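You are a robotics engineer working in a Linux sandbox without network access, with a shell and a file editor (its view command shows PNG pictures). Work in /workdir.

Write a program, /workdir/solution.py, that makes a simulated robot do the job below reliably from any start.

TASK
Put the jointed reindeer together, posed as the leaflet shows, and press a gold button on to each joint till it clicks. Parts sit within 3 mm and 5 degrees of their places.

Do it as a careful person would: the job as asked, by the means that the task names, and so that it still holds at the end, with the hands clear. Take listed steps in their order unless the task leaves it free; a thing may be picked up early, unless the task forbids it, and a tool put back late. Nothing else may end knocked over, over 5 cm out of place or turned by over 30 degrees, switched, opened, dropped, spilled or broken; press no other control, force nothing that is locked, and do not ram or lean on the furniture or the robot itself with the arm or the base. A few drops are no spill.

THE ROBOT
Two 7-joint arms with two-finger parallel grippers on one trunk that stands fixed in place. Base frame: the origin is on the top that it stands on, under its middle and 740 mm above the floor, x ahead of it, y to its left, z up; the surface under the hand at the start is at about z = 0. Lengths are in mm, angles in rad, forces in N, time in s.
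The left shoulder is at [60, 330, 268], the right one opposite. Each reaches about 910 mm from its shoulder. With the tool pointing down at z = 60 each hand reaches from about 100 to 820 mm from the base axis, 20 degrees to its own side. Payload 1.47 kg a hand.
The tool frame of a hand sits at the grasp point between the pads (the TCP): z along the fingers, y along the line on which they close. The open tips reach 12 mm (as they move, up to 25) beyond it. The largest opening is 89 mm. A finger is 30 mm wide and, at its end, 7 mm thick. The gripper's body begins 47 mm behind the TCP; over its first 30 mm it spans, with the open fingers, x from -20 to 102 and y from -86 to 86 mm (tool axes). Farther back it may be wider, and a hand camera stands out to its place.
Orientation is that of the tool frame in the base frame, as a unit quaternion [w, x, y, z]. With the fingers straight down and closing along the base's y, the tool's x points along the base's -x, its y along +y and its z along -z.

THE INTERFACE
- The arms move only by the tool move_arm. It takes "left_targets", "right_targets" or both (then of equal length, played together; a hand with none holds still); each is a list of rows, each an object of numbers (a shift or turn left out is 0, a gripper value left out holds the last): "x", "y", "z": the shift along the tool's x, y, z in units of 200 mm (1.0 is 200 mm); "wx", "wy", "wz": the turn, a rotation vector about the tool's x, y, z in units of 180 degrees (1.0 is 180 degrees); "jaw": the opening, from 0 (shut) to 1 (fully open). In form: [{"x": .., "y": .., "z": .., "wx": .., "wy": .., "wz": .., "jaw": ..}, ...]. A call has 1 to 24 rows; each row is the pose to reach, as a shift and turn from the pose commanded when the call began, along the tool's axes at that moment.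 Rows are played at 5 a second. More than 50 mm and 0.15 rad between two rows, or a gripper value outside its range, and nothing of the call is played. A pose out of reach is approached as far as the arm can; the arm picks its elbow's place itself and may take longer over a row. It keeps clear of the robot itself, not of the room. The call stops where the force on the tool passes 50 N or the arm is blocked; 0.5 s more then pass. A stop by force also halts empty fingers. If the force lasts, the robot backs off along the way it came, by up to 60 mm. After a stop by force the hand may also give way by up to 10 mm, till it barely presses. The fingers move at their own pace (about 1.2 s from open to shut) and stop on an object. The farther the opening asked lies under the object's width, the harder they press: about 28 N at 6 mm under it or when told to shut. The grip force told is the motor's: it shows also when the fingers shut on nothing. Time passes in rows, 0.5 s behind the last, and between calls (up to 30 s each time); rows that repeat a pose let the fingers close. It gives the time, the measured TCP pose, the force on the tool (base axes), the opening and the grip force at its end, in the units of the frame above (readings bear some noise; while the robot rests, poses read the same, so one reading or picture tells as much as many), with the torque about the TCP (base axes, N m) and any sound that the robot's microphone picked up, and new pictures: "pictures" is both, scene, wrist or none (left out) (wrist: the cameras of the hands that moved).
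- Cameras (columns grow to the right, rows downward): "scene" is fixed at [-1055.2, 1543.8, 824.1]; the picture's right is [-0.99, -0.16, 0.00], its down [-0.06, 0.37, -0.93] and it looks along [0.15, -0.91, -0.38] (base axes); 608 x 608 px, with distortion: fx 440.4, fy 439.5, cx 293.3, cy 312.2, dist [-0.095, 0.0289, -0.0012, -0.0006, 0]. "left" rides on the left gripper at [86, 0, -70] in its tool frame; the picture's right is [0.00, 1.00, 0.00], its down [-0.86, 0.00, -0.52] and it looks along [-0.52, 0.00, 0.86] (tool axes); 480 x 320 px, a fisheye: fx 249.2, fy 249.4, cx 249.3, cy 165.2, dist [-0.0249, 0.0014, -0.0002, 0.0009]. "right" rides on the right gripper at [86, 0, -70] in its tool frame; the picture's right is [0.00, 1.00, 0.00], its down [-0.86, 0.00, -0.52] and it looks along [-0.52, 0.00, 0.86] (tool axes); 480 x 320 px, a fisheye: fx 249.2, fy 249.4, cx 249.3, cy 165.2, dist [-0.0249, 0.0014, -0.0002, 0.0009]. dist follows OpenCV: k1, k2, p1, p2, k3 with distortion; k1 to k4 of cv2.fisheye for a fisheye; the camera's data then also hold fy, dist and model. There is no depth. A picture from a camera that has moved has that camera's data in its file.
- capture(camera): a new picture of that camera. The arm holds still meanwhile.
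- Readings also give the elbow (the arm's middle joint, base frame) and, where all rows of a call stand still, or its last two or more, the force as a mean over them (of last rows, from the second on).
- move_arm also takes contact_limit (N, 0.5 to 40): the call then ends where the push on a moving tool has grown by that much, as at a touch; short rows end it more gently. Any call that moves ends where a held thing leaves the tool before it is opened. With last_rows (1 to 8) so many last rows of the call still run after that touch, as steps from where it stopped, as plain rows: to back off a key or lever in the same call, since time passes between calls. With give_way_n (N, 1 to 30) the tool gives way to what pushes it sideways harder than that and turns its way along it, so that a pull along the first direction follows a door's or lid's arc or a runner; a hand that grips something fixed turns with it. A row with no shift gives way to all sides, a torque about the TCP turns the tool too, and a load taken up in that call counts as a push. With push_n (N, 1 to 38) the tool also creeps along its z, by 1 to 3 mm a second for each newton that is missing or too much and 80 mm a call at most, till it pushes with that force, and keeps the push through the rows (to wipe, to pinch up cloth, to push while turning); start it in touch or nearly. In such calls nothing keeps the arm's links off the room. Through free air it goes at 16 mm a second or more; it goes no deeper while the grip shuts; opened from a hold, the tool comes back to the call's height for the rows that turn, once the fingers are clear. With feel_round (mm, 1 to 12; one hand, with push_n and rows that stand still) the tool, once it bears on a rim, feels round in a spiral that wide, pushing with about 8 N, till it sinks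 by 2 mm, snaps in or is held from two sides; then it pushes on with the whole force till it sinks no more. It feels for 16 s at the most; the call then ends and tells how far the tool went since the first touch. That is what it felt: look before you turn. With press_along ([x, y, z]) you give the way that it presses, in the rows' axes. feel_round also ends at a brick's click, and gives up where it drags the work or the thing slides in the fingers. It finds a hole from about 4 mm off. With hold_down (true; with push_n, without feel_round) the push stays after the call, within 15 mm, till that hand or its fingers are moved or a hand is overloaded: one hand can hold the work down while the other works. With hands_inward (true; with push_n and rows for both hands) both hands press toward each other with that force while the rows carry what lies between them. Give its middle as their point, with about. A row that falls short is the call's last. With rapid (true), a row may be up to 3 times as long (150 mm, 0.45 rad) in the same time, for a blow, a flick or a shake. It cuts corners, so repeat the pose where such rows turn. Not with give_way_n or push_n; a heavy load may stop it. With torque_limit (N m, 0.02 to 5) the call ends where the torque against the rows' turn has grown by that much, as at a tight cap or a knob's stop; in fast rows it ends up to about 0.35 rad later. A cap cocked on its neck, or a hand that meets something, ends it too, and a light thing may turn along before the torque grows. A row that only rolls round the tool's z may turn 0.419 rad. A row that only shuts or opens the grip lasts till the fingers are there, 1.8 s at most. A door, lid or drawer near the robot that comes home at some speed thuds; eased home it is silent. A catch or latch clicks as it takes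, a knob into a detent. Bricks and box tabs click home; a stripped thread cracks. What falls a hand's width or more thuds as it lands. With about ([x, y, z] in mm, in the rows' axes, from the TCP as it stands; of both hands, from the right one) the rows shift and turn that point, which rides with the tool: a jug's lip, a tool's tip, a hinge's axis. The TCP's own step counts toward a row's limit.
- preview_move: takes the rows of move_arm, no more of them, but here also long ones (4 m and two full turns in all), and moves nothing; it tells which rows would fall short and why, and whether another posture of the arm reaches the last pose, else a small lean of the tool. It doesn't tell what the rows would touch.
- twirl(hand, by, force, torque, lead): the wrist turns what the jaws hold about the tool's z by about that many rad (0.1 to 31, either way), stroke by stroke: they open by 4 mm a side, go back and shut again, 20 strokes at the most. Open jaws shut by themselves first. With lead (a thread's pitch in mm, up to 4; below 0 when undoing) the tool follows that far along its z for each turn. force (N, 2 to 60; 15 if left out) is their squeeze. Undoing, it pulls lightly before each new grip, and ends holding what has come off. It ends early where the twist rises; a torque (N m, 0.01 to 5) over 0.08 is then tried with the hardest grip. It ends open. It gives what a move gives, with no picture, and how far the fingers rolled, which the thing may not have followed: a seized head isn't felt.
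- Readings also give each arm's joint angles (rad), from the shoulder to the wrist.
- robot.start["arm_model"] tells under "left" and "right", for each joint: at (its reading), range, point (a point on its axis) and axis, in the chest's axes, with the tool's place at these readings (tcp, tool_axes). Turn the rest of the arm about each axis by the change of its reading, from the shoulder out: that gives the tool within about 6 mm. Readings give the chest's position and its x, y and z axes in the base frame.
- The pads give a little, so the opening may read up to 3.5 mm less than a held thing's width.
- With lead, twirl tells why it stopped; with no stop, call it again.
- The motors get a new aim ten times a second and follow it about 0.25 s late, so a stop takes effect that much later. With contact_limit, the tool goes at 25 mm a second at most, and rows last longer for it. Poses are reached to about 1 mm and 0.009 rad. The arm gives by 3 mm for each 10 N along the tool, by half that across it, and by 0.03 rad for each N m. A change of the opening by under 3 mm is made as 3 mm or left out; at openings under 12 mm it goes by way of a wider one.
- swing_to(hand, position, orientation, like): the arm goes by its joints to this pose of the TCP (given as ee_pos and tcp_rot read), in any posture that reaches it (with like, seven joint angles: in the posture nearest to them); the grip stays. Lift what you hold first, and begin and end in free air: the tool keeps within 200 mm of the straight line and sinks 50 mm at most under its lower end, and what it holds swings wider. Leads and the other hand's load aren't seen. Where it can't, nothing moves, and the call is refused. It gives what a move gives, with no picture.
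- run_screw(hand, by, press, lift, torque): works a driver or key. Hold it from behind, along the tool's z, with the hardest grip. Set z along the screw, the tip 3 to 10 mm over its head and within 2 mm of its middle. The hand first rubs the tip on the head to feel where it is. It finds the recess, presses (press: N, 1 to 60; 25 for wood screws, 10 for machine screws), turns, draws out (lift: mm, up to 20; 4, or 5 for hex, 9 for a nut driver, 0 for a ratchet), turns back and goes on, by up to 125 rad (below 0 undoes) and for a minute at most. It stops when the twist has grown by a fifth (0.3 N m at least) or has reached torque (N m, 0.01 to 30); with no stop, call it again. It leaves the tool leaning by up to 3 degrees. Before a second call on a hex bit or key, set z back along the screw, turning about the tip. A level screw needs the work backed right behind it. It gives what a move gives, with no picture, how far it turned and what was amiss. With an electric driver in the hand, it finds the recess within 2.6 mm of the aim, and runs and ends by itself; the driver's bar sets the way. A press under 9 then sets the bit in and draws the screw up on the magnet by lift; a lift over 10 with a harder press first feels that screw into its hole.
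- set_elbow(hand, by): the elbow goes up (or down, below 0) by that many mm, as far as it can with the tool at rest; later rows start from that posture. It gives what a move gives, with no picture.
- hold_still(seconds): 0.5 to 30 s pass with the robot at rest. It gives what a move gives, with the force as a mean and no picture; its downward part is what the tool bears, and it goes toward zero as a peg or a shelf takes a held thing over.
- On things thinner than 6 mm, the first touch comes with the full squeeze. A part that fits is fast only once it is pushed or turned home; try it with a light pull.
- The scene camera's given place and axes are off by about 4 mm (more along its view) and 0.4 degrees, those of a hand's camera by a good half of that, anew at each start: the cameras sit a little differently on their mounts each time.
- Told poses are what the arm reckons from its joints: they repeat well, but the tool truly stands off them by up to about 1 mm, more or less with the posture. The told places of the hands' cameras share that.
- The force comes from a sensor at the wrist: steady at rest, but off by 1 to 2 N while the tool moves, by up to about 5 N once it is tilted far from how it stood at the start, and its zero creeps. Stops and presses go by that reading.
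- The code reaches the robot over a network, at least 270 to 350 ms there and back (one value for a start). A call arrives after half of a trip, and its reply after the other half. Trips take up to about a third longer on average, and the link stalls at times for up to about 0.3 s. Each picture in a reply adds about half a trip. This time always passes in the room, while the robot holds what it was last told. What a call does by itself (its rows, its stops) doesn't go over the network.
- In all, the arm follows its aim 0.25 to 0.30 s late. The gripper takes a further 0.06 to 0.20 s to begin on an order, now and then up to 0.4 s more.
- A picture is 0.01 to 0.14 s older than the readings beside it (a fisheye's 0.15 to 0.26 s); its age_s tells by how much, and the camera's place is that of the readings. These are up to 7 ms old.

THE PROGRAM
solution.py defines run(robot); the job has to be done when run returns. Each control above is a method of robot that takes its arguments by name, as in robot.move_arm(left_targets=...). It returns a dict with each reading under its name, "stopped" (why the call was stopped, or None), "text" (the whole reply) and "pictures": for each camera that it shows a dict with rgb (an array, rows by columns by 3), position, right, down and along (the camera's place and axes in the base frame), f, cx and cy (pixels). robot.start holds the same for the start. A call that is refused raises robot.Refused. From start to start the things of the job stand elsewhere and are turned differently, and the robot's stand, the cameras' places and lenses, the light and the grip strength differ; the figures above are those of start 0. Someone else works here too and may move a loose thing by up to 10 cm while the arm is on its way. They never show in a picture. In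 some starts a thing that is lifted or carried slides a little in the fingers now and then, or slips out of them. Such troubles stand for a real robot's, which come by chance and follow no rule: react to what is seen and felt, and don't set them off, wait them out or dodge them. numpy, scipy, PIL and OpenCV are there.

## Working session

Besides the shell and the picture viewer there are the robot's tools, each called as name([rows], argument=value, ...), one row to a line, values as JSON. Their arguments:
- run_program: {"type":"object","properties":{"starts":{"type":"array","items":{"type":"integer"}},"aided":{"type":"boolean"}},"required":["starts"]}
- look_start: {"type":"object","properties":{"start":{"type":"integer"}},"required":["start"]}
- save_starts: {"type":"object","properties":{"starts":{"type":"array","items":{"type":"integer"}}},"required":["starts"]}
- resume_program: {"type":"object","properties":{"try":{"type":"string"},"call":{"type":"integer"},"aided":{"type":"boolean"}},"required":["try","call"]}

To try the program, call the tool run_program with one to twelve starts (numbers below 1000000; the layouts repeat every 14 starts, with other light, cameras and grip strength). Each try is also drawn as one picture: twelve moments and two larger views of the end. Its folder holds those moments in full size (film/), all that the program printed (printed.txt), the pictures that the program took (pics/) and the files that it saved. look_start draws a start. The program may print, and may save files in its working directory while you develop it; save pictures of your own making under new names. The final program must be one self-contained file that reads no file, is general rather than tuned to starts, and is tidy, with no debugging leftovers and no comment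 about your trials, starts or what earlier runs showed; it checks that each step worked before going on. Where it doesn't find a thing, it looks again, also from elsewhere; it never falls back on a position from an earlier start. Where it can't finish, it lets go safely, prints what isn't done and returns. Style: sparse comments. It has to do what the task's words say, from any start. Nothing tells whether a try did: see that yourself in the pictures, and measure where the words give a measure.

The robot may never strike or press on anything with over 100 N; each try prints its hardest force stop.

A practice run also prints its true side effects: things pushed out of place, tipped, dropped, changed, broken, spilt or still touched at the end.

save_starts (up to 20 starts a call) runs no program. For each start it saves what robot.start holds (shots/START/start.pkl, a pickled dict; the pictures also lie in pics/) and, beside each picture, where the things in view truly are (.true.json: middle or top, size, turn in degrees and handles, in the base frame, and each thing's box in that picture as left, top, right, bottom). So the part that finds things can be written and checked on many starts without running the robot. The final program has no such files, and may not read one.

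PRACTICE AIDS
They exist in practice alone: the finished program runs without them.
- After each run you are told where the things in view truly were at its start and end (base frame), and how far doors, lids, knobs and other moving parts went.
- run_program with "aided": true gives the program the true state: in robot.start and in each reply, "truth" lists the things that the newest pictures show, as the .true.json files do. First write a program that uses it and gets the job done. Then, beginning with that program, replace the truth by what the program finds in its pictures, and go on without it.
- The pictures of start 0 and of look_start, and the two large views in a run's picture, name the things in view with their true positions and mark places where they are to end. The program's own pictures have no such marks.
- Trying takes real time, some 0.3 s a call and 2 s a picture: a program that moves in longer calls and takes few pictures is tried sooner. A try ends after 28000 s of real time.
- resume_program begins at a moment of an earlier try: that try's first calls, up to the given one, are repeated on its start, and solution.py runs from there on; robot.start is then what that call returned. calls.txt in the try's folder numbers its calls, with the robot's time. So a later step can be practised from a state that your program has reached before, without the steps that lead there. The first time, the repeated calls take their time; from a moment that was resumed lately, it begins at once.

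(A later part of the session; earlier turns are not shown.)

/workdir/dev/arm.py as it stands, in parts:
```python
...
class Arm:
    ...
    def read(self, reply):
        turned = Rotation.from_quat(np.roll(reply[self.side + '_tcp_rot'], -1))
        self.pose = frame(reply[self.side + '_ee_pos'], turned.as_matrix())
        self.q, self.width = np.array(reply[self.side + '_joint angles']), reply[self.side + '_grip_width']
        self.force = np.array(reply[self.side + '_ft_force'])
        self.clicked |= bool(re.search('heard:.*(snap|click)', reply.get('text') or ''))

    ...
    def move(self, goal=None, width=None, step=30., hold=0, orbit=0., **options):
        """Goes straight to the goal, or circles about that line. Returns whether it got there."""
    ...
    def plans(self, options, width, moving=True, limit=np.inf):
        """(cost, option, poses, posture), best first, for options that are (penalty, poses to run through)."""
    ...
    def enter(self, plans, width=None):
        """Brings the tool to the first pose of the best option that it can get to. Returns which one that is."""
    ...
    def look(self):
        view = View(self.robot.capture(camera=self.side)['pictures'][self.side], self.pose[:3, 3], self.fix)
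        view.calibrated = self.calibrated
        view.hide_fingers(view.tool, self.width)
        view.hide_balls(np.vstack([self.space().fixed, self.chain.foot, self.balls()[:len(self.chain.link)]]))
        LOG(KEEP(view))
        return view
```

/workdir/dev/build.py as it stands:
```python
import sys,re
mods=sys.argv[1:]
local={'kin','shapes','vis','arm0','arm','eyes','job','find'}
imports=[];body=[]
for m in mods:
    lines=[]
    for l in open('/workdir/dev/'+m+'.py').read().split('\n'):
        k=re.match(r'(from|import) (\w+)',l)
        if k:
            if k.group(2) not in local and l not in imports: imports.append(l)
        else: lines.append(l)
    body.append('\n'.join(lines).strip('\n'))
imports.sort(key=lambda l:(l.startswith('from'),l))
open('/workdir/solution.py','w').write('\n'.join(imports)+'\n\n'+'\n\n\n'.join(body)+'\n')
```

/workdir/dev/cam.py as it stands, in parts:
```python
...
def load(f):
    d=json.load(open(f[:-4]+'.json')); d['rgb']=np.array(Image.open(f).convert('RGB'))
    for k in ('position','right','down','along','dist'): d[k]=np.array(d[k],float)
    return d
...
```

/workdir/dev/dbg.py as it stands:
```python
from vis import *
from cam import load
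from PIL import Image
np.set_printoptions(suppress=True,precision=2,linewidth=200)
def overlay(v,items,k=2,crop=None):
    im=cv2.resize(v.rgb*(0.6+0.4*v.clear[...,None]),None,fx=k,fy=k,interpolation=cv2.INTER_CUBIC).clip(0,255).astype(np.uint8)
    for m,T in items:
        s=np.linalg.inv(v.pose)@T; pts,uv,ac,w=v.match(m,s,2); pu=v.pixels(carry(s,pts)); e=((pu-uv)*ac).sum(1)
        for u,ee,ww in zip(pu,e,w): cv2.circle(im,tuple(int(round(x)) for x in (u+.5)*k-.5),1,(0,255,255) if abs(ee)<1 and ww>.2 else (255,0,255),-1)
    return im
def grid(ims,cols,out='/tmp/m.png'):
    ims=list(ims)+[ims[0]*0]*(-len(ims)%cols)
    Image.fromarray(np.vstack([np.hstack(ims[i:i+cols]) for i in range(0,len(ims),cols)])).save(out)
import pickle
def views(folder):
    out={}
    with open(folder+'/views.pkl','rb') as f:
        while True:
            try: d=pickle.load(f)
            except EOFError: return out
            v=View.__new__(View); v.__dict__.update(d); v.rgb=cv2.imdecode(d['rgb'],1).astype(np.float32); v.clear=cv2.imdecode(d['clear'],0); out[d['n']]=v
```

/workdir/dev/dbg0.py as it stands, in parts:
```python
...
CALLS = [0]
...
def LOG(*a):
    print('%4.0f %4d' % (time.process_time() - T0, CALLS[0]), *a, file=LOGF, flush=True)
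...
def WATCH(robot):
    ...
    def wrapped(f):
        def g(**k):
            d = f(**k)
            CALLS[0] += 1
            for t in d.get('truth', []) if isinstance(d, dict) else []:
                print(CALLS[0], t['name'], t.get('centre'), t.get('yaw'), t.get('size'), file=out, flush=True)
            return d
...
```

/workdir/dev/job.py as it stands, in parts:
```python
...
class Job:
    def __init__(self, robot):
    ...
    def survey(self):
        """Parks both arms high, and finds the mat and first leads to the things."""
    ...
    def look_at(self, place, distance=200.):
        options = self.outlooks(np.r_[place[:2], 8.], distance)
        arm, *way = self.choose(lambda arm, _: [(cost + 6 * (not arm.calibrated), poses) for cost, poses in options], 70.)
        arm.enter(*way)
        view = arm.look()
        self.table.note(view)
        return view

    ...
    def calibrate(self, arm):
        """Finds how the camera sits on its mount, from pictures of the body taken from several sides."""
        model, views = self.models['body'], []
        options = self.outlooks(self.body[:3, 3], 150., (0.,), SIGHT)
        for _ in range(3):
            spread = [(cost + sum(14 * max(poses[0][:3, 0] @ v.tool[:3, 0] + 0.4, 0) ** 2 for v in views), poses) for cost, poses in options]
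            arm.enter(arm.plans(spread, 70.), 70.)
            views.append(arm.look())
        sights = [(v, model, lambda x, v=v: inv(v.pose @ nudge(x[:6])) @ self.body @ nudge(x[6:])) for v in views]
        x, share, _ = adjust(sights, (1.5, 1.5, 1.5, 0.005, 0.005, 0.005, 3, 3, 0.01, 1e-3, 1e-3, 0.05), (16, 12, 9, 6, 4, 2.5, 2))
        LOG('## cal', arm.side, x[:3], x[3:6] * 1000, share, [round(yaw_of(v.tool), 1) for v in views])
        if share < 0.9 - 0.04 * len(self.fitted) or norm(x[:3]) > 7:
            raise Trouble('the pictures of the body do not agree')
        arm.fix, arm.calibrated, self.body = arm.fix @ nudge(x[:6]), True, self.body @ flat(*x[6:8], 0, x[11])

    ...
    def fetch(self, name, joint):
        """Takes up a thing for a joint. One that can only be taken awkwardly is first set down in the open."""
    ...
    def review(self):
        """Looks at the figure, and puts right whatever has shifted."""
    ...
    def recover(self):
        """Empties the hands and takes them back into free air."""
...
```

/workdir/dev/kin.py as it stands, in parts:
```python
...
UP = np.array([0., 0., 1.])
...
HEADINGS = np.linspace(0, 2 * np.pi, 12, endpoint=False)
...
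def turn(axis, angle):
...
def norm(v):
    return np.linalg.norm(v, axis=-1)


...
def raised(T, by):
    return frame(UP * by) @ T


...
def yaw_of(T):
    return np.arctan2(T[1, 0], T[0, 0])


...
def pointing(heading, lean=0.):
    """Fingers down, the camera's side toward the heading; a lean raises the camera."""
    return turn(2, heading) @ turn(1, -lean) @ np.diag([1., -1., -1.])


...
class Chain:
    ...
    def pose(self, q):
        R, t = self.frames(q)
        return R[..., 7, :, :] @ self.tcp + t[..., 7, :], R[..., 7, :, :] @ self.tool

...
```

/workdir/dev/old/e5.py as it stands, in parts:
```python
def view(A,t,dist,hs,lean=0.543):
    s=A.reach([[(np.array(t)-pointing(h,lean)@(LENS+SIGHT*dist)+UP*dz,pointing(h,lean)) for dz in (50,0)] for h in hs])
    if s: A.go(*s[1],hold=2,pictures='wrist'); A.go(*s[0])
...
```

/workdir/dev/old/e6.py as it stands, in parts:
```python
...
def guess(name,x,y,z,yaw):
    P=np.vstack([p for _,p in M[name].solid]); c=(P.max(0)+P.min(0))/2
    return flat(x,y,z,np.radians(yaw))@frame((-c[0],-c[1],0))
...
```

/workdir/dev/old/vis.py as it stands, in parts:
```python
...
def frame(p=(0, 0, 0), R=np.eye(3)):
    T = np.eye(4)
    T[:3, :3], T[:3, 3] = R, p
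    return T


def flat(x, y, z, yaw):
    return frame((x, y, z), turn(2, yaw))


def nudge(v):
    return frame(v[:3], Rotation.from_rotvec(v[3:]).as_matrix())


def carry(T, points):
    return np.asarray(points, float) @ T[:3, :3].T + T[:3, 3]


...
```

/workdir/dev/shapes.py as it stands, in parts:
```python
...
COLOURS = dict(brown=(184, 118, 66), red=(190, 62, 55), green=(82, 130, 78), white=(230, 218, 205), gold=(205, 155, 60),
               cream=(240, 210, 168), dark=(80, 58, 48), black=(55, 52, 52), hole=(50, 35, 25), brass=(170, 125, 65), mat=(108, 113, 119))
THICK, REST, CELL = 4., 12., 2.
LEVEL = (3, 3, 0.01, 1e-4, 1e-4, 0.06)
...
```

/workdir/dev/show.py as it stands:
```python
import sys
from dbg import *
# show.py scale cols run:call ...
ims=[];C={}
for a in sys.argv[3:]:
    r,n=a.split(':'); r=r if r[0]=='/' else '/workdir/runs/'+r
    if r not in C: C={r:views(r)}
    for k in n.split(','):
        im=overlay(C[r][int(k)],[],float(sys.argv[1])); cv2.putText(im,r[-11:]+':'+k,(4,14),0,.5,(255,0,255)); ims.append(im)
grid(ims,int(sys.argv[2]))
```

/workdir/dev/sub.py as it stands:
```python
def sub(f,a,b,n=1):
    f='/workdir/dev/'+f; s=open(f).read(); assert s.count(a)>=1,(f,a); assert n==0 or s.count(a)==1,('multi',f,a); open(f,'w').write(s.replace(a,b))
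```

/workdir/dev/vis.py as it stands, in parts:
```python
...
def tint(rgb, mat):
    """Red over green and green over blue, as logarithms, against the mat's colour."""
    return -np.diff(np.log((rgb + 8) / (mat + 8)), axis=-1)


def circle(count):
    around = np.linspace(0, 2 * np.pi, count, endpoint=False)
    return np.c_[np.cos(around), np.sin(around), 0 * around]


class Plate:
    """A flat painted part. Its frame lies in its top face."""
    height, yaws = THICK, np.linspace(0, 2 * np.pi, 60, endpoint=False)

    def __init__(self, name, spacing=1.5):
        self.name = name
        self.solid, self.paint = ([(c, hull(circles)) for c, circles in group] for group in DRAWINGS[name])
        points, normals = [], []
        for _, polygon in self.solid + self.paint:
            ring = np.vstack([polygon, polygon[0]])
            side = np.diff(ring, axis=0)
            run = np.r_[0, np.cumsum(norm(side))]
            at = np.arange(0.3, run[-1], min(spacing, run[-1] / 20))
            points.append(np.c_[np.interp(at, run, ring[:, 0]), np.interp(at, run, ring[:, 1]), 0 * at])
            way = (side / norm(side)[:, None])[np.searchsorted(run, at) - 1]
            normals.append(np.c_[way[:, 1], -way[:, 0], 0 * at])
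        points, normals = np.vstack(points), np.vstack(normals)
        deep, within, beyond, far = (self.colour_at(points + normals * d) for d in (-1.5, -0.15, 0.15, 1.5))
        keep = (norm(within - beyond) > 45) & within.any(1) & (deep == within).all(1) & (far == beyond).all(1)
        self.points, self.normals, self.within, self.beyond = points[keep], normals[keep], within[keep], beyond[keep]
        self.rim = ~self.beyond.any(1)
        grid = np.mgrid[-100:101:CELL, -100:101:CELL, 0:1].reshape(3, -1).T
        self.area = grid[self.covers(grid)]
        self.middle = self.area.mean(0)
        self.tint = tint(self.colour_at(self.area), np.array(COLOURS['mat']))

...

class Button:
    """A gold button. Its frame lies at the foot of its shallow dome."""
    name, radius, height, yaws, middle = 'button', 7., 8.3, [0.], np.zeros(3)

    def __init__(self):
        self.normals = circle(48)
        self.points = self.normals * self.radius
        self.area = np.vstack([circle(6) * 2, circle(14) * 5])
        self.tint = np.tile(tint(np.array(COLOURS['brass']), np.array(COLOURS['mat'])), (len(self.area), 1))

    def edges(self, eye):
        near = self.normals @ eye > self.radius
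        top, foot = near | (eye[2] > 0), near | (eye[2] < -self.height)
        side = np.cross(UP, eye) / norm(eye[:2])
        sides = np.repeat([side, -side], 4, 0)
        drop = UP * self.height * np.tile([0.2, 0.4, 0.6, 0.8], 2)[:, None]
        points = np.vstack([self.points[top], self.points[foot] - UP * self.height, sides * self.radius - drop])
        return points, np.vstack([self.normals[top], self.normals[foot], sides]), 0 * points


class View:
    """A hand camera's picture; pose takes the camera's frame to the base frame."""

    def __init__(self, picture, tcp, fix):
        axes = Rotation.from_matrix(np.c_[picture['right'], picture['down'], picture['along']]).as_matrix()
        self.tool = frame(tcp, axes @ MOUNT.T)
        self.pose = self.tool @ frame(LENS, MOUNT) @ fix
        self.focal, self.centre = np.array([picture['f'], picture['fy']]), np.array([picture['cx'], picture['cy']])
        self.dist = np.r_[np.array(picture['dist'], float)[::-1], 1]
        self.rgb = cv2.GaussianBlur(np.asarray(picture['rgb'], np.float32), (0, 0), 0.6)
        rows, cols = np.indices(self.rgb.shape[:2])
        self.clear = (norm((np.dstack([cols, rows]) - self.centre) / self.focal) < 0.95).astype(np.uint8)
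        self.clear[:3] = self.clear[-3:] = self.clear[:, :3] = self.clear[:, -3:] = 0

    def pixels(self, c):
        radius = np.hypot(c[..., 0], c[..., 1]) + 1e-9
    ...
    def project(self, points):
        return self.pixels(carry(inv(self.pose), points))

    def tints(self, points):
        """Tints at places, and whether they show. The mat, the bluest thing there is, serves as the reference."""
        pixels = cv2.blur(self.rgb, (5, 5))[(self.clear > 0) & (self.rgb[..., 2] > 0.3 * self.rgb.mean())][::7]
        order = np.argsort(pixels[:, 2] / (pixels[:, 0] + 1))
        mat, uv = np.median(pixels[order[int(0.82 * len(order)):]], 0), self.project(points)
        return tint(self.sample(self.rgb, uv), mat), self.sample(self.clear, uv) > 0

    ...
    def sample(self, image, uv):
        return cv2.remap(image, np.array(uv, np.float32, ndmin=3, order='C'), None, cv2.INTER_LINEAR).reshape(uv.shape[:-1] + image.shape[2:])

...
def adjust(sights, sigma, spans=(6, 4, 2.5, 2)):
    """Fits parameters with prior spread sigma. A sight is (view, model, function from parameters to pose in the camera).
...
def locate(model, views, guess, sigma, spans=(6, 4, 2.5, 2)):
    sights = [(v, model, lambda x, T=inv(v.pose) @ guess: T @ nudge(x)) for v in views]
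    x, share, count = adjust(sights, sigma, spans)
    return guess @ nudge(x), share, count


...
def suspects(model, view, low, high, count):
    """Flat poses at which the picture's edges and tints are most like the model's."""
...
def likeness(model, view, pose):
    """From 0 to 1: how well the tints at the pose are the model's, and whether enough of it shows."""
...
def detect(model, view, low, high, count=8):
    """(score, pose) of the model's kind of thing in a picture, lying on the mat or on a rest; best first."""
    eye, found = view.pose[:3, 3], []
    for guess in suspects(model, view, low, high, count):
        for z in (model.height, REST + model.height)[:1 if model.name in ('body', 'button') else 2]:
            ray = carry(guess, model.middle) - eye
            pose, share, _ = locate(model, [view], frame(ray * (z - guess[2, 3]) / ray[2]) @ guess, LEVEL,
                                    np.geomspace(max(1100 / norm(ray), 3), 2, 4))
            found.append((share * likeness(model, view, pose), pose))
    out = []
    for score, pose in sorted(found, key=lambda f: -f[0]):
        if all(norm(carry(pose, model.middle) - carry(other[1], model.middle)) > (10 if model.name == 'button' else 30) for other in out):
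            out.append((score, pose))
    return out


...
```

```bash
cd /workdir/runs; for n in tail head "hind leg" foreleg button; do echo "$n: $(grep -h "## found $n" 02[2-9]*/log.txt | sed "s/.*found $n //" | awk '{print $1}' | sort | uniq -c | awk '{printf "%s×%s ",$2,$1}')"; done; awk '$2>=180 && $2<=346' 029_start98/log.txt | grep -E "seen tail 0\.(5[4-9]|[6-9])|## (found|TROU|pick)" | cut -c6-100 | head -40; awk '$2>=180 && $2<=346' 029_start98/log.txt | grep -B1 " look$" | grep move | awk '{printf "%s:%s%s%s ",$2,$5,$6,$7}'
```

```text
tail: 0.98×3 0.99×27 
head: 0.87×1 0.88×1 0.89×2 0.9×1 0.91×10 0.92×8 0.93×17 0.94×11 0.95×6 
hind leg: 0.89×1 0.9×3 0.91×11 0.92×26 0.93×18 0.94×1 
foreleg: 0.68×1 0.87×3 0.88×7 0.89×11 0.9×17 0.91×20 0.92×12 
button: 0.7×2 0.72×4 0.73×2 0.74×4 0.75×9 0.76×4 0.77×4 0.78×7 0.79×3 0.8×4 0.81×1 0.82×3 0.83×1 0.84×2 0.85×1 0.9×1 0.92×1 0.93×7 0.94×27 0.95×42 0.96×32 0.97×10 0.98×2 
 199    seen tail 0.55 [  76.6 -371.7    4. ] yaw 108.8 tilt [-0.  0.]
 205    seen tail 0.56 [149.32 -78.55  16.  ] yaw -167.0 tilt [0. 0.]
 214    seen tail 0.55 [144.18 -85.28  16.  ] yaw -166.8 tilt [-0.  0.]
 218    seen tail 0.55 [ 282.81 -238.85    4.  ] yaw 13.8 tilt [-0.  0.]
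 221    seen tail 0.66 [224.9  -56.71  16.  ] yaw -166.8 tilt [0. 0.]
 221    seen tail 0.59 [ 245.   -120.53   16.  ] yaw 13.3 tilt [-0.  0.]
 221    seen tail 0.57 [ 257.31 -159.27   16.  ] yaw 13.2 tilt [-0.  0.]
 224    seen tail 0.63 [222.96 -52.35  16.  ] yaw -166.9 tilt [0. 0.]
 224    seen tail 0.56 [ 279.86 -231.39   16.  ] yaw 13.4 tilt [0. 0.]
 224    seen tail 0.54 [143.93 -70.4    4.  ] yaw -166.2 tilt [-0.  0.]
 227    seen tail 0.59 [ 257.73 -160.98   16.  ] yaw 13.3 tilt [-0.  0.]
 230    seen tail 0.57 [ 279.94 -231.94   16.  ] yaw 13.2 tilt [0. 0.]
 233    seen tail 0.58 [ 262.46 -176.17   16.  ] yaw 13.3 tilt [-0.  0.]
 236    seen tail 0.64 [234.06 -86.99  16.  ] yaw 13.2 tilt [-0. -0.]
 236    seen tail 0.57 [ 280.57 -232.78   16.  ] yaw 13.3 tilt [-0.  0.]
 236    seen tail 0.55 [ 246.64 -126.47   16.  ] yaw 13.2 tilt [-0.  0.]
 242    seen tail 0.59 [ 278.35 -228.05   16.  ] yaw 13.4 tilt [-0.  0.]
 245    seen tail 0.66 [224.69 -56.33  16.  ] yaw -166.8 tilt [0. 0.]
 245    seen tail 0.59 [ 253.57 -147.72   16.  ] yaw 13.2 tilt [-0.  0.]
 248    seen tail 0.58 [ 279.78 -231.43   16.  ] yaw 13.3 tilt [-0.  0.]
 254    seen tail 0.54 [144.24 -70.28   4.  ] yaw -166.9 tilt [ 0. -0.]
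 257    seen tail 0.57 [222.44 -50.07  16.  ] yaw -166.7 tilt [0. 0.]
 257    seen tail 0.57 [ 279.33 -229.2    16.  ] yaw 13.3 tilt [0. 0.]
 260    seen tail 0.65 [224.82 -56.43  16.  ] yaw -166.8 tilt [0. 0.]
 260    seen tail 0.56 [ 254.09 -149.17   16.  ] yaw 13.2 tilt [-0.  0.]
 263    seen tail 0.62 [223.08 -51.5   16.  ] yaw -166.9 tilt [0. 0.]
 263    seen tail 0.58 [ 279.98 -231.2    16.  ] yaw 13.2 tilt [-0.  0.]
 269    seen tail 0.6 [ 278.32 -227.35   16.  ] yaw 13.5 tilt [-0.  0.]
 272    seen tail 0.65 [224.36 -55.98  16.  ] yaw -167.1 tilt [0. 0.]
 278    seen tail 0.56 [224.96 -52.68  16.  ] yaw -166.9 tilt [ 0. -0.]
 305    seen tail 0.62 [ 183.35 -259.85   16.  ] yaw 15.7 tilt [-0.  0.]
 316 ## TROUBLE no loose tail is to be seen
 321 ## found body 0.95 [ 266.26 -434.19    4.  ] yaw -91.1 tilt [ 0. -0.]
 327    seen tail 0.99 [ 175.19 -599.85   16.  ] yaw -90.0 tilt [-0. -0.]
 327    seen tail 0.55 [ 389.97 -507.33    4.  ] yaw -0.1 tilt [ 0. -0.]
 333    seen tail 0.99 [ 175.88 -599.77   16.  ] yaw -90.0 tilt [-0. -0.]
 333 ## found tail 0.99 [ 175.88 -599.77   16.  ] yaw -90.0 tilt [-0. -0.]
 337 ## pick tail [ 0.07 -0.53 -0.  ] yaw -0.1 tilt [ 0. -0.] 1.0 [-1.3  19.   21.57] yaw -85.6
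181:[223.3-108.8 184:[232.7-114.6 187:[252.7-216.3 190:[242.1-77.8105.7] 193:[213.8-241.1 198:[339.5-546.8 204:[273.8-196.9 207:[214.6-93.8105.7] 210:[219.1-119.3 213:[227.4-302. 217:[201.3-131.2 220:[340.1-223.7 223:[306.5-113.4 226:[329.-246.9 229:[284.4-198.9 232:[329.1-247.4 235:[319.9-161. 238:[307.3-270.7 241:[260.8-124.9 244:[335.7-212.9 247:[280.3-185.6 250:[306.5-269.4 253:[281.8-102.2 256:[302.4-105.3 259:[336.7-214. 262:[311.5-133.9 265:[306.7-269.1 268:[257.7-119.9 271:[274.3-150.8 274:[281.4-101.9 277:[287.3-96.9105.7] 280:[175.7-37.2105.7] 286:[-47.4-150. 292:[219.1-28.7105.7] 298:[318.-363.4 304:[-39.4-276.6 311:[231.9-214.1 315:[287.3-51.1105.7] 320:[297.3-487.3 323:[318.-515.4 326:[166.-515.4 329:[336.5-522.3 332:[129.5-599.5 336:[194.9-598.5 342:[194.4-598.6 345:[298.8-354.6 
```

```bash
cd /workdir/dev; ls -t e*.py | head -3; cat $(ls -t e*.py | head -1); python3 - <<'E'
import json,glob
f=glob.glob('/workdir/shots/10/pics/*left*.true.json')[0]
for t in json.load(open(f))[:30]:
    if 'button' in t['name'] or 'tail' in t['name']: print(t)
E
grep -E "## (mat|room|cal)" /workdir/runs/029_start98/log.txt | cut -c1-120
```

```text
e12.py
e11.py
e10.py
from job import *
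def run(robot):
    WATCH(robot)
    job = Job(robot); job.survey(); job.review()
    for name in ('head', 'foreleg', 'hind leg', 'tail'):
        model = job.models[name]
        for k, end in enumerate(ENDS[name]):
            for lean, bite in ((0.01, 7), (-0.3, 2), (-0.6, 1)):
                try:
                    pose, view = job.find(name); job.lead(name, carry(pose, model.middle))
                    holds = [grip(model, h, lean * np.cos(h), bite, end) for h in (0, np.pi)]
                    arm, plans, w = job.choose(lambda arm, _: [(0, [backed(pose @ h, 22), pose @ h]) for h in holds], GRIPS[name][3] + SPARE)
                    hold = holds[arm.enter(plans, w)]
                    job.pick(arm, model, pose, view, hold)
                    v = arm.look(); guess = v.tool @ arm.held
                    P, share, _ = locate(model, [v], guess, FREE, (14, 10, 8, 6, 4, 3, 2))
                    LOG('## END', name, k, lean, arm.width, PR(inv(guess) @ P), round(share, 2))
                    goal = raised(pose @ inv(arm.held), 0.3)
                    arm.move(raised(goal, 22)); arm.trail.append(arm.aim); arm.lower(goal, 3.); job.release(arm)
                except Trouble as t:
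                    LOG('## END', name, k, lean, t); job.recover()
   9   18 ## mat [ -36. -808.] [384.  52.] [4.495334560148837, 4.8867794073865385] 0.3383064196837856
  36   38 ## cal right [0.15 1.32 3.74] [-1.51  0.43  0.59] 0.9984089101034208 [1.6, -0.5, -2.6]
  39   38 ## room 72.0 -16.0 0.0 5.007267834099803 23.626944317313473 [709.78 162.91 423.27] stay [151.75]
  46   54 ## room 0.0 0.0 0.0 0.04987095795075689 23.201528758038876 [709.12 162.88 422.72] stay [0.05]Traceback (most recent call last):
  File "<stdin>", line 3, in <module>
KeyError: slice(None, 30, None)
```

```bash
cd /workdir/dev; cat > /tmp/ed.py <<'E'
import sys; sys.path.insert(0,'/workdir/dev')
from sub import sub
sub('job.py',"(1.5, 1.5, 1.5, 0.005, 0.005, 0.005, 3,","(1.5, 1.5, 4, 0.005, 0.005, 0.005, 3,")
sub('job.py',"if share < 0.9 - 0.04 * len(self.fitted) or norm(x[:3]) > 7:","if share < 0.88 - 0.04 * len(self.fitted):")
sub('vis.py',"""    sights = [(v, model, lambda x, T=inv(v.pose) @ guess: T @ nudge(x)) for v in views]
    x, share, count = adjust(sights, sigma, spans)
    return guess @ nudge(x), share, count""","""    \"\"\"A thing's pose. An uncalibrated camera may stand some way off along its view.\"\"\"
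    sights = [(v, model, lambda x, T=inv(v.pose) @ guess, rough=not v.calibrated: raised(T @ nudge(x[:6]), x[6] * rough)) for v in views]
    x, share, count = adjust(sights, (*sigma, 4), spans)
    return guess @ nudge(x[:6]), share, count""")
sub('vis.py',"""    def __init__(self, picture, tcp, fix):
""","""    def __init__(self, picture, tcp, fix, calibrated):
        self.calibrated = calibrated
""")
sub('arm.py',"""self.pose[:3, 3], self.fix)
        view.calibrated = self.calibrated
""","""self.pose[:3, 3], self.fix, self.calibrated)
""")
sub('dbg0.py',"""print(CALLS[0], t['name'], t.get('centre'), t.get('yaw'), t.get('size'), file=out, flush=True)""","""print(CALLS[0], t['name'], t.get('centre'), t.get('yaw'), t.get('size'), {k: v for k, v in t.items() if k not in ('name', 'centre', 'yaw', 'size', 'box')} or '', file=out, flush=True)""")
E
python3 /tmp/ed.py; cat > e13.py <<'E'
from job import *
def run(robot):
    WATCH(robot)
    job = Job(robot); job.survey(); job.review()
    rng = np.random.default_rng(1)
    spots = [(345, y) for y in (-110, -60, -10, 40, 90, 140)]
    for n, name in enumerate(['button'] * 6 + ['foreleg', 'hind leg', 'tail', 'head']):
        try:
            arm = job.fetch(name, {'button': 4, 'foreleg': 2, 'hind leg': 0, 'tail': 4, 'head': 5}[name])
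            x, y = spots[n] if n < 6 else [(150, 130), (140, -130), (330, -380), (200, -400)][n - 6]
            h, lean = [(60, 0), (80, .1), (100, .3), (130, .4), (70, .2), (100, 0), (120, 1.4), (120, 1.4), (120, 1.4), (120, 1.4)][n]
            arm.enter(arm.plans([(0, [frame((x, y, h), pointing(a, lean))]) for a in HEADINGS], 40.))
            arm.thing = None
            arm.move(width=arm.width + 8, hold=2)
            LOG('## DROP', name, x, y, h, lean)
            job.look_at(np.array([x, y, 0.]), 150.)
        except Trouble as t:
            LOG('## TROUBLE', name, t); job.recover()
E
python3 build.py kin shapes vis arm dbg0 job e13; head -3 /workdir/runs/029_start98/truth.txt
```

```text
1 reindeer body [196.0, -420.0, 7.0] -91.0 [165.0, 71.0, 13.0]
1 reindeer hind leg [188.0, -72.0, 14.0] -72.0 [29.0, 105.0, 4.0]
1 reindeer hind leg [223.0, -181.0, 14.0] -72.0 [29.0, 105.0, 4.0]
```

run_program(starts=[10], aided=true)

```text
start 10: the program ran to its end; ended at 728 s after 366 calls; force stops 0; side effects: none; picture: runs/030_start10/film.png
truly, at the start (base frame, mm): reindeer body middle [192.0, -23.0, 7.0], turned -91.0 degrees; reindeer hind leg middle [305.0, 335.0, 14.0], turned -109.0 degrees; reindeer hind leg middle [267.0, 228.0, 14.0], turned -109.0 degrees; reindeer foreleg middle [285.0, 281.0, 14.0], turned -109.0 degrees; reindeer foreleg middle [247.0, 174.0, 14.0], turned -109.0 degrees; reindeer tail middle [204.0, -204.0, 14.0], turned -85.0 degrees; reindeer head middle [228.0, -298.0, 14.0], turned -85.0 degrees; snap button middle [32.0, -131.0, 5.0], turned -70.0 degrees; snap button middle [164.0, 278.0, 5.0], turned -112.0 degrees; snap button middle [47.0, -176.0, 5.0], turned -73.0 degrees; snap button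 middle [140.0, 242.0, 5.0], turned -115.0 degrees; snap button middle [75.0, -222.0, 5.0], turned -99.0 degrees; snap button middle [27.0, 210.0, 5.0], turned -115.0 degrees; leaflet middle [506.0, -10.0, 131.0], turned -90.0 degrees; ribbed rest middle [221.0, -258.0, 6.0], turned 5.0 degrees; ribbed rest middle [276.0, 255.0, 6.0], turned -19.0 degrees
truly, at the end (base frame, mm): reindeer body middle [217.0, -15.0, 7.0], turned -91.0 degrees; reindeer hind leg middle [89.0, -194.0, 8.0], turned 149.0 degrees; reindeer hind leg middle [267.0, 228.0, 14.0], turned -109.0 degrees; reindeer foreleg middle [285.0, 281.0, 14.0], turned -109.0 degrees; reindeer foreleg middle [91.0, 180.0, 2.0], turned 45.0 degrees; reindeer tail middle [284.0, -419.0, 9.0], turned -162.0 degrees; reindeer head middle [283.0, 70.0, 2.0], turned -91.0 degrees; snap button middle [356.0, -59.0, 7.0], turned 68.0 degrees; snap button middle [339.0, 112.0, 7.0], turned -152.0 degrees; snap button middle [391.0, 156.0, 3.0], turned 114.0 degrees; snap button middle [75.0, -223.0, 5.0], turned -99.0 degrees; snap button middle [347.0, -47.0, 5.0], turned 135.0 degrees; ribbed rest middle [276.0, 255.0, 6.0], turned -19.0 degrees; leaflet middle [506.0, -10.0, 131.0], turned -90.0 degrees; ribbed rest middle [221.0, -258.0, 6.0], turned 5.0 degrees
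```

```bash
cd /workdir; grep -E "## (DROP|TROU|found)" runs/030_start10/log.txt | cut -c6-100; C=$(awk '/## DROP/{f=1} f&&/ look$/{printf "%s,",$2; f=0}' runs/030_start10/log.txt); echo $C; python3 dev/show.py 1 4 030_start10:${C%,}
```

```text
  23 ## found body 0.96 [188.6  -21.29   4.  ] yaw -91.0 tilt [-0. -0.]
  68 ## found body 0.96 [215.39 -15.08   4.  ] yaw -90.9 tilt [-0. -0.]
  71 ## found button 0.96 [  46.72 -175.59    8.3 ] yaw 0.0 tilt [0. 0.]
  94 ## DROP button 345 -110 60 0
 107 ## found button 0.97 [  31.98 -130.71    8.3 ] yaw 0.0 tilt [0. 0.]
 132 ## DROP button 345 -60 80 0.1
 138 ## found button 0.76 [ 26.69 209.74   8.3 ] yaw 0.0 tilt [ 0. -0.]
 162 ## DROP button 345 -10 100 0.3
 168 ## found button 0.96 [139.9 242.4   8.3] yaw 0.0 tilt [ 0. -0.]
 189 ## found button 0.96 [148.13 140.9    8.3 ] yaw 0.0 tilt [-0.  0.]
 205 ## DROP button 345 40 130 0.4
 211 ## found button 0.77 [163.22 277.96   8.3 ] yaw 0.0 tilt [-0.  0.]
 231 ## found button 0.96 [147.83 138.97   8.3 ] yaw 0.0 tilt [0. 0.]
 245 ## DROP button 345 90 70 0.2
 252 ## found button 0.95 [390.97 156.88   8.3 ] yaw 0.0 tilt [-0. -0.]
 252 ## TROUBLE button out of reach
 257 ## found foreleg 0.92 [285.13 160.11  16.  ] yaw -108.8 tilt [0. 0.]
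 273 ## DROP foreleg 150 130 120 1.4
 280 ## found hind leg 0.93 [341.5  321.74  16.  ] yaw -108.9 tilt [0. 0.]
 300 ## DROP hind leg 140 -130 120 1.4
 307 ## found tail 0.99 [ 186.71 -205.44   16.  ] yaw -84.9 tilt [-0.  0.]
 331 ## DROP tail 330 -380 120 1.4
 340 ## found head 0.93 [ 185.18 -276.3    16.  ] yaw -85.0 tilt [0. 0.]
 360 ## TROUBLE head stopped (right hand): the held thing left the tool; the commanded pose is 
101,135,165,208,249,277,304,336,
```

View /tmp/m.png

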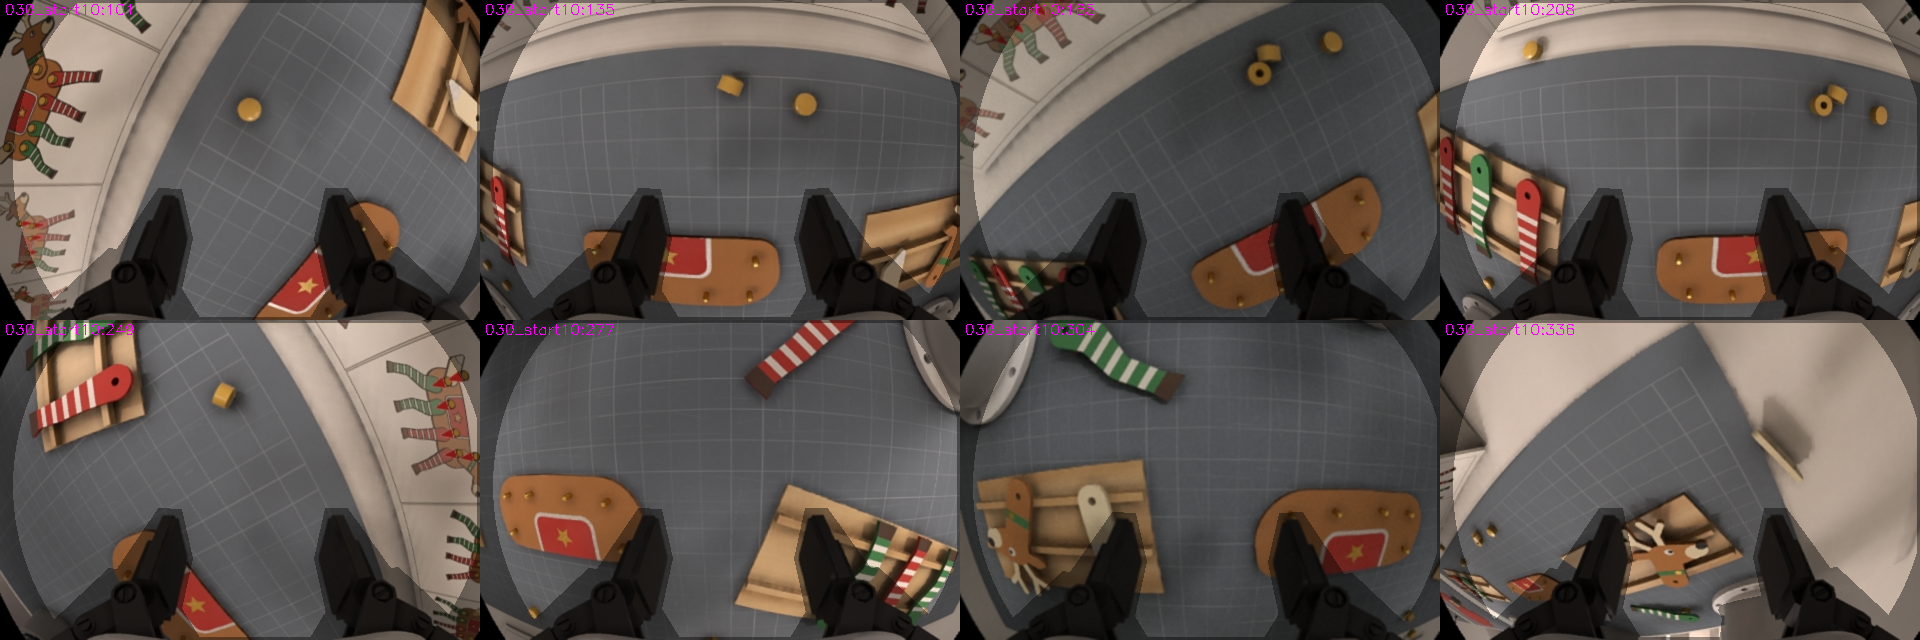

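```bash
cd /workdir/runs; awk '$2>=345 && $2<=361' 030_start10/log.txt | cut -c6-190; tail -12 030_start10/calls.txt | cut -c1-250; cat > /tmp/carry.py <<'E'
import glob,re,numpy as np
rows=[]
for f in sorted(glob.glob('/workdir/runs/0[23]*/log.txt')):
    r=f.split('/')[-2]
    if int(r[:3])<22: continue
    name=None; out=[]
    for l in open(f):
        m=re.search(r'## pick (hind leg|foreleg|tail|head|button)',l)
        if m: name=m.group(1); sw=0; ref=0; continue
        if not name: continue
        sw+=' swing ' in l; ref+='REFUSED' in l
        if '## held' in l:
            v=np.array(l.split('[')[1].split(']')[0].split(),float)
            if np.linalg.norm(v)>1.8: out.append('%s slide %.1f sw%d r%d'%(name,np.linalg.norm(v),sw,ref))
        if 'left the tool' in l: out.append('%s DROP sw%d r%d'%(name,sw,ref)); name=None
    if out: print(r,out)
E
python3 /tmp/carry.py
```

```text
 345 right swing [ 228. -185.   82.] [ 1.42 -0.37 -0.52  2.81  2.66 -0.46 -2.13] dq 0.08 clr 54 time: 696.5
 346 right swing [ 232. -283.   61.] [ 1.34 -0.24 -0.92  2.76  2.78 -0.56 -2.03] dq 0.04 clr 55 time: 698.0
 347 right move [ 202.4 -282.8   59.4] err [ 0.4 -0.7 -0.1] f [ 0.3 -0.1 -0.5] w 41.2 clr 26 time: 699.4
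 348 look
 348 ## pick head [ 0.06 -0.24 -0.  ] yaw -0.1 tilt [-0. -0.] 0.97 [ 8.   16.6  21.37] yaw 64.2 tilt [0. 0.]
 349 right move [ 202.2 -282.9   49.4] err [ 0.  -0.3  0.3] f [ 0.3  0.  -0.2] w 41.2 clr 26 time: 701.0
 350 right move [ 202.2 -282.9   37.4] err [-0.3 -0.4 -0.3] f [ 0.3 -0.2 -0.2] w 41.2 clr 25 time: 702.6
 351 right move [ 202.2 -282.9   37.6] err [-0.1 -0.3 -0.4] f [ 0.3  0.  -0.4] w 41.2 clr 25 time: 703.7
 352 right move [ 202.2 -282.9   37.6] err [-0.1 -0.3 -0.4] f [ 0.1 -0.1 -0.2] w 28.4 clr 25 time: 705.5
 353 right move [ 202.2 -282.9   59.6] err [0.2 0.1 0.4] f [ 0.5 -0.4 -0.5] w 28.4 clr 25 time: 707.0
 354 right move [ 232.4 -282.8   60.8] err [ 0.6 -0.5 -0.4] f [ 0.4 -0.8 -0.2] w 28.4 clr 56 time: 708.4
 355 look
 355 ## held [ 0.15 -0.05 -0.1 ] yaw 0.1 tilt [0.  0.1] 0.96
 355 plans [(6.5, 8), (6.6, 8), (7.2, 8), (8.3, 8)]
 356 right swing [ 287. -199.   87.] [ 1.93 -0.29 -0.91  2.76  2.21 -0.62 -1.43] dq 0.03 clr 42 time: 718.6
 357 right swing [246. -66.  61.] [ 1.85 -0.17 -0.69  2.78  2.04 -0.11 -1.37] dq 0.02 clr 78 time: 720.3
 357 REFUSED right 36.0 [ 1.87 -0.17 -0.71  2.78  2.03 -0.11 -1.35] [ 1.71 -0.04 -0.77  2.6   1.53  0.46 -0.21] 28.0
 358 right swing [270.   4.  83.] [ 1.79 -0.11 -0.74  2.69  1.78  0.17 -0.78] dq 0.03 clr 56 time: 722.4
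 359 right swing [278.  46. 104.] [ 1.71 -0.04 -0.77  2.6   1.53  0.46 -0.21] dq 0.0 clr 44 time: 724.1
 360 right swing [266.  30. 121.] [ 1.56  0.08 -0.85  2.42  1.01  1.02  0.96] dq 0.27 clr 55 time: 726.3 / heard: thud / stopped (right hand): the held thing left the tool; the commande
 360 ## TROUBLE head stopped (right hand): the held thing left the tool; the commanded pose is now the measured one
 361 right move [272.6  51.7 118.6] err [-0.6  0.3 -0.3] f [ 0.5 -0.2 -0.2] w 0.0 clr 56 time: 727.7
350 702.6 s move_arm
351 703.7 s move_arm
352 705.5 s move_arm
353 707.0 s move_arm
354 708.4 s move_arm
355 708.6 s capture
356 718.6 s swing_to
357 720.3 s swing_to
358 722.4 s swing_to
359 724.1 s swing_to
360 726.3 s swing_to
361 727.7 s move_arm
022_start1 ['hind leg slide 1.9 sw0 r0', 'foreleg slide 3.7 sw5 r2']
022_start5 ['head slide 2.6 sw8 r4']
026_start10 ['head DROP sw0 r0']
027_start11 ['foreleg slide 2.2 sw8 r2', 'tail slide 2.8 sw1 r0']
027_start13 ['hind leg slide 2.2 sw6 r1', 'foreleg slide 4.1 sw5 r0']
027_start20 ['foreleg slide 2.2 sw5 r2']
027_start22 ['button slide 2.8 sw4 r1', 'button slide 1.9 sw6 r0']
028_start22 ['hind leg DROP sw4 r1', 'tail slide 3.4 sw1 r0']
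029_start100 ['foreleg DROP sw5 r1']
029_start98 ['tail slide 3.5 sw1 r0']
030_start10 ['head DROP sw5 r1']
```

```bash
cd /workdir/dev; cp job.py job_v28.py; cp vis.py vis_v28.py; cat > /tmp/ed.py <<'E'
import sys; sys.path.insert(0,'/workdir/dev')
from sub import sub
s=open('vis.py').read()
a=s.index('class Button:'); b=s.index('class View:')
s=s[:a]+'''class Button:
    """A gold button, upright or tipped over about y. The frame lies at the foot of an upright one's shallow dome."""
    name, radius, height, yaws, middle = 'button', 7., 8.3, [0.], np.zeros(3)

    def __init__(self, quarters=0):
        R = turn(1, quarters * np.pi / 2).round()
        self.up = R[:, 2]
        self.own = frame(self.up * (self.height - 5) + UP * ((self.radius if self.up[0] else 5) - self.height), R)
        self.rests = [(self.height, yaw) for yaw in (HEADINGS if self.up[0] else [0.])]
        self.normals = circle(48)
        self.points = self.normals * self.radius
        self.corners = carry(self.own, np.vstack([self.points, self.points - UP * self.height]))
        self.area = np.vstack([circle(6) * 2, circle(14) * 5]) * (1 - 0.4 * self.up * [1, 0, 0])
        self.tint = np.tile(tint(np.array(COLOURS['brass']), np.array(COLOURS['mat'])), (len(self.area), 1))

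    def edges(self, eye):
        eye = carry(inv(self.own), eye)
        near = self.normals @ eye > self.radius
        top, foot = near | (eye[2] > 0), near | (eye[2] < -self.height)
        side = np.cross(UP, eye) / norm(eye[:2])
        sides = np.repeat([side, -side], 4, 0)
        drop = UP * self.height * np.tile([0.2, 0.4, 0.6, 0.8], 2)[:, None]
        points = np.vstack([self.points[top], self.points[foot] - UP * self.height, sides * self.radius - drop])
        return carry(self.own, points), np.vstack([self.normals[top], self.normals[foot], sides]) @ self.own[:3, :3].T, 0 * points

    def wrong_way_round(self, view, pose):
        """Whether the end that faces the camera has the hole where it should have the dome, or the reverse."""
        own = pose @ self.own
        domed = carry(inv(own), view.pose[:3, 3])[2] > 0
        middle, ring = (view.sample(view.rgb, view.project(carry(own, r * circle(12) + UP * (1 if domed else -self.height))))[:, 0]
                        for r in (1, 5))
        return (middle.mean() < 0.6 * np.median(ring)) == domed


'''+s[b:]
open('vis.py','w').write(s)
sub('vis.py',"    height, yaws = THICK, np.linspace","    height, up, yaws = THICK, UP, np.linspace")
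sub('vis.py',"""        self.name = name
        self.solid""","""        self.name, self.rests = name, [(THICK, 0.)] + [(REST + THICK, 0.)] * (name != 'body')
        self.solid""")
sub('vis.py',"""        self.rim = ~self.beyond.any(1)
""","""        self.rim = ~self.beyond.any(1)
        self.corners = np.vstack([self.points, self.points - UP * THICK])
""")
sub('vis.py',"""        for z in (model.height, REST + model.height)[:1 if model.name in ('body', 'button') else 2]:
            ray = carry(guess, model.middle) - eye
            pose, share, _ = locate(model, [view], frame(ray * (z - guess[2, 3]) / ray[2]) @ guess, LEVEL,""","""        for z, yaw in model.rests:
            ray = carry(guess, model.middle) - eye
            pose, share, _ = locate(model, [view], frame(ray * (z - guess[2, 3]) / ray[2]) @ guess @ flat(0, 0, 0, yaw), LEVEL,""")
sub('vis.py',"""            found.append((share * likeness(model, view, pose), pose))
""","""            doubt = 0.3 * (model.name == 'button' and model.wrong_way_round(view, pose))
            found.append((share * likeness(model, view, pose) - doubt, pose))
""")
E
python3 /tmp/ed.py; cat > /tmp/tb.py <<'E'
import sys,time; sys.path.insert(0,'/workdir/dev')
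from dbg import *
V=views('/workdir/runs/'+sys.argv[1]); M=[Button(k) for k in range(3)]; ims=[]
for n in map(int,sys.argv[2].split(',')):
    v=V[n]; t=time.time(); F=[(s,p,k) for k,m in enumerate(M) for s,p in detect(m,v,(-100,-900),(450,500),14)]; F.sort(key=lambda f:-f[0]); done=[]
    for s,p,k in F:
        if s<0.5 or any(norm(p[:2,3]-d)<10 for d in done): continue
        done.append(p[:2,3]); sur=(norm(v.tints(p[:3,3]+19*circle(16))[0])>.3).mean()
        if s-.15*sur<.5: continue
        sc={kk:round(float(ss),2) for ss,pp,kk in F[::-1] if norm(p[:2,3]-pp[:2,3])<10}
        im=overlay(v,[(M[k],p)],5); u=(v.project(p[:3,3])*5).astype(int); im=np.pad(im,((80,80),(80,80),(0,0)))[u[1]:u[1]+160,u[0]:u[0]+160].copy()
        if im.shape[:2]!=(160,160): continue
        cv2.putText(im,'%d k%d %.2f'%(n,k,s-.15*sur),(2,12),0,.45,(255,255,255)); cv2.putText(im,' '.join('%.2f'%sc.get(i,0) for i in range(3)),(2,154),0,.45,(255,255,255)); ims.append(im)
    print(n,'%.1f'%(time.time()-t),end='; ')
grid(ims,9)
E
python3 /tmp/tb.py 030_start10 101,135,165,208,249,252,211
```

```text
101 3.7; 135 2.2; 165 2.1; 208 2.6; 249 1.9; 252 2.4; 211 2.3; 
```

View /tmp/m.png

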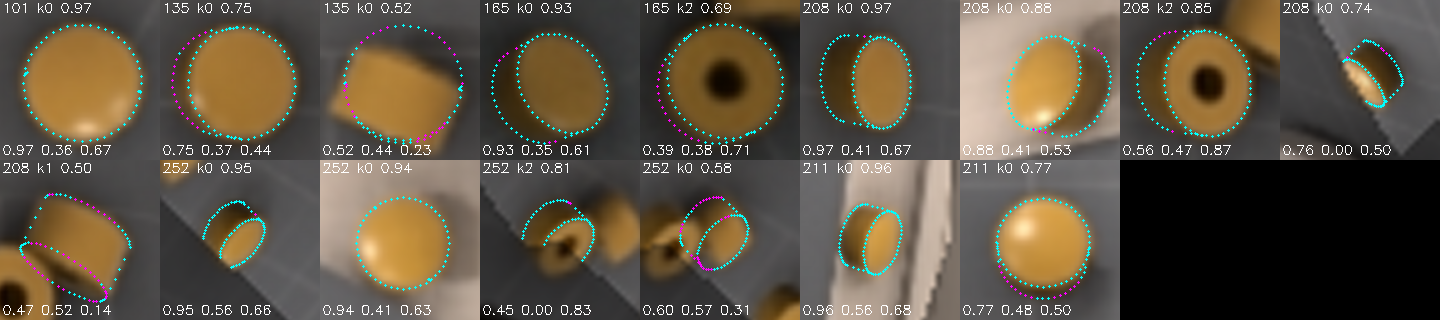

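```bash
cd /workdir/dev; cat > /tmp/tb2.py <<'E'
import sys,time; sys.path.insert(0,'/workdir/dev')
from dbg import *
V=views('/workdir/runs/030_start10'); ims=[]
for H in (8.3,9.3,10):
  Button.height=H; m=Button(1)
  for n,c in ((135,(356,-59)),(165,(356,-59)),(208,(356,-59)),(249,(339,112)),(252,(339,112))):
    v=V[n]; F=[locate(m,[v],flat(*c,H,a),(3,3,.01,1e-4,1e-4,.3),(6,4,3,2)) for a in HEADINGS]; p,s,_=max(F,key=lambda f:f[1])
    print(H,n,round(s,2),p[:2,3],round(np.degrees(yaw_of(p))),round(likeness(m,v,p),2),m.wrong_way_round(v,p),[(g[:2,3]-c).round() for g in suspects(m,v,(-100,-900),(450,500),14) if norm(g[:2,3]-c)<9])
    for it in ([],[(m,p)]):
        im=overlay(v,it,6); u=(v.project(p[:3,3])*6).astype(int); ims.append(np.pad(im,((90,90),(90,90),(0,0)))[u[1]:u[1]+180,u[0]:u[0]+180].copy())
grid(ims,10)
E
python3 /tmp/tb2.py; grep -E "^(135|165|208|249|252) snap" /workdir/runs/030_start10/truth.txt | awk '$4+0>300 || substr($4,2)+0>300'
```

```text
8.3 135 0.52 [356.03 -58.94] -25 0.98 True [array([-2.,  1.])]
8.3 165 0.43 [355.76 -59.35] -32 0.99 True [array([-1.,  1.])]
8.3 208 0.52 [355.89 -59.2 ] -28 0.98 False [array([-0.,  1.])]
8.3 249 0.53 [338.83 111.82] -44 0.96 False [array([-1.,  2.])]
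8.3 252 0.61 [339.13 112.16] 136 0.97 True [array([-1.,  1.])]
9.3 135 0.39 [356.06 -58.13] -3 0.97 True [array([-2.,  1.])]
9.3 165 0.48 [355.52 -58.16] -149 0.98 True [array([-1.,  1.])]
9.3 208 0.47 [354.19 -58.3 ] -108 0.94 True [array([-0.,  1.])]
9.3 249 0.49 [338.57 111.76] -60 0.96 False [array([-1.,  2.])]
9.3 252 0.56 [338.93 111.91] 141 0.97 True [array([-1.,  1.])]
10 135 0.39 [356. -59.] 115 0.96 False [array([-2.,  1.])]
10 165 0.43 [355.35 -57.82] -150 0.98 True [array([-1.,  1.])]
10 208 0.38 [354.38 -58.15] 66 0.96 False [array([-0.,  1.])]
10 249 0.5 [338.62 111.77] -60 0.96 False [array([-1.,  2.])]
10 252 0.52 [338.75 111.64] 145 0.95 True [array([-1.,  1.])]
135 snap button [355.0, -59.0, 7.0] 68.0 [14.0, 14.0, 10.0] {'tilt': 87, 'foot_top_z': [-3.0, 17.0]}
135 snap button [345.0, -105.0, 5.0] 63.0 [14.0, 14.0, 10.0] {'tilt': 0, 'foot_top_z': [0.0, 10.0]}
165 snap button [356.0, -59.0, 7.0] 68.0 [14.0, 14.0, 10.0] {'tilt': 87, 'foot_top_z': [-3.0, 17.0]}
165 snap button [345.0, -105.0, 5.0] 63.0 [14.0, 14.0, 10.0] {'tilt': 0, 'foot_top_z': [0.0, 10.0]}
165 snap button [347.0, -47.0, 5.0] 135.0 [14.0, 14.0, 10.0] {'tilt': 180, 'foot_top_z': [0.0, 10.0]}
208 snap button [356.0, -59.0, 7.0] 68.0 [14.0, 14.0, 10.0] {'tilt': 87, 'foot_top_z': [-3.0, 17.0]}
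208 snap button [345.0, -105.0, 5.0] 63.0 [14.0, 14.0, 10.0] {'tilt': 0, 'foot_top_z': [0.0, 10.0]}
208 snap button [391.0, 156.0, 3.0] 114.0 [14.0, 14.0, 10.0] {'tilt': 0, 'foot_top_z': [-2.0, 8.0]}
208 snap button [347.0, -47.0, 5.0] 135.0 [14.0, 14.0, 10.0] {'tilt': 180, 'foot_top_z': [0.0, 10.0]}
249 snap button [339.0, 112.0, 7.0] -152.0 [14.0, 14.0, 10.0] {'tilt': 87, 'foot_top_z': [-3.0, 17.0]}
249 snap button [391.0, 156.0, 3.0] 114.0 [14.0, 14.0, 10.0] {'tilt': 0, 'foot_top_z': [-2.0, 8.0]}
252 snap button [356.0, -59.0, 7.0] 68.0 [14.0, 14.0, 10.0] {'tilt': 87, 'foot_top_z': [-3.0, 17.0]}
252 snap button [339.0, 112.0, 7.0] -152.0 [14.0, 14.0, 10.0] {'tilt': 87, 'foot_top_z': [-3.0, 17.0]}
252 snap button [345.0, -105.0, 5.0] 63.0 [14.0, 14.0, 10.0] {'tilt': 0, 'foot_top_z': [0.0, 10.0]}
252 snap button [391.0, 156.0, 3.0] 114.0 [14.0, 14.0, 10.0] {'tilt': 0, 'foot_top_z': [-2.0, 8.0]}
252 snap button [347.0, -47.0, 5.0] 135.0 [14.0, 14.0, 10.0] {'tilt': 180, 'foot_top_z': [0.0, 10.0]}
```

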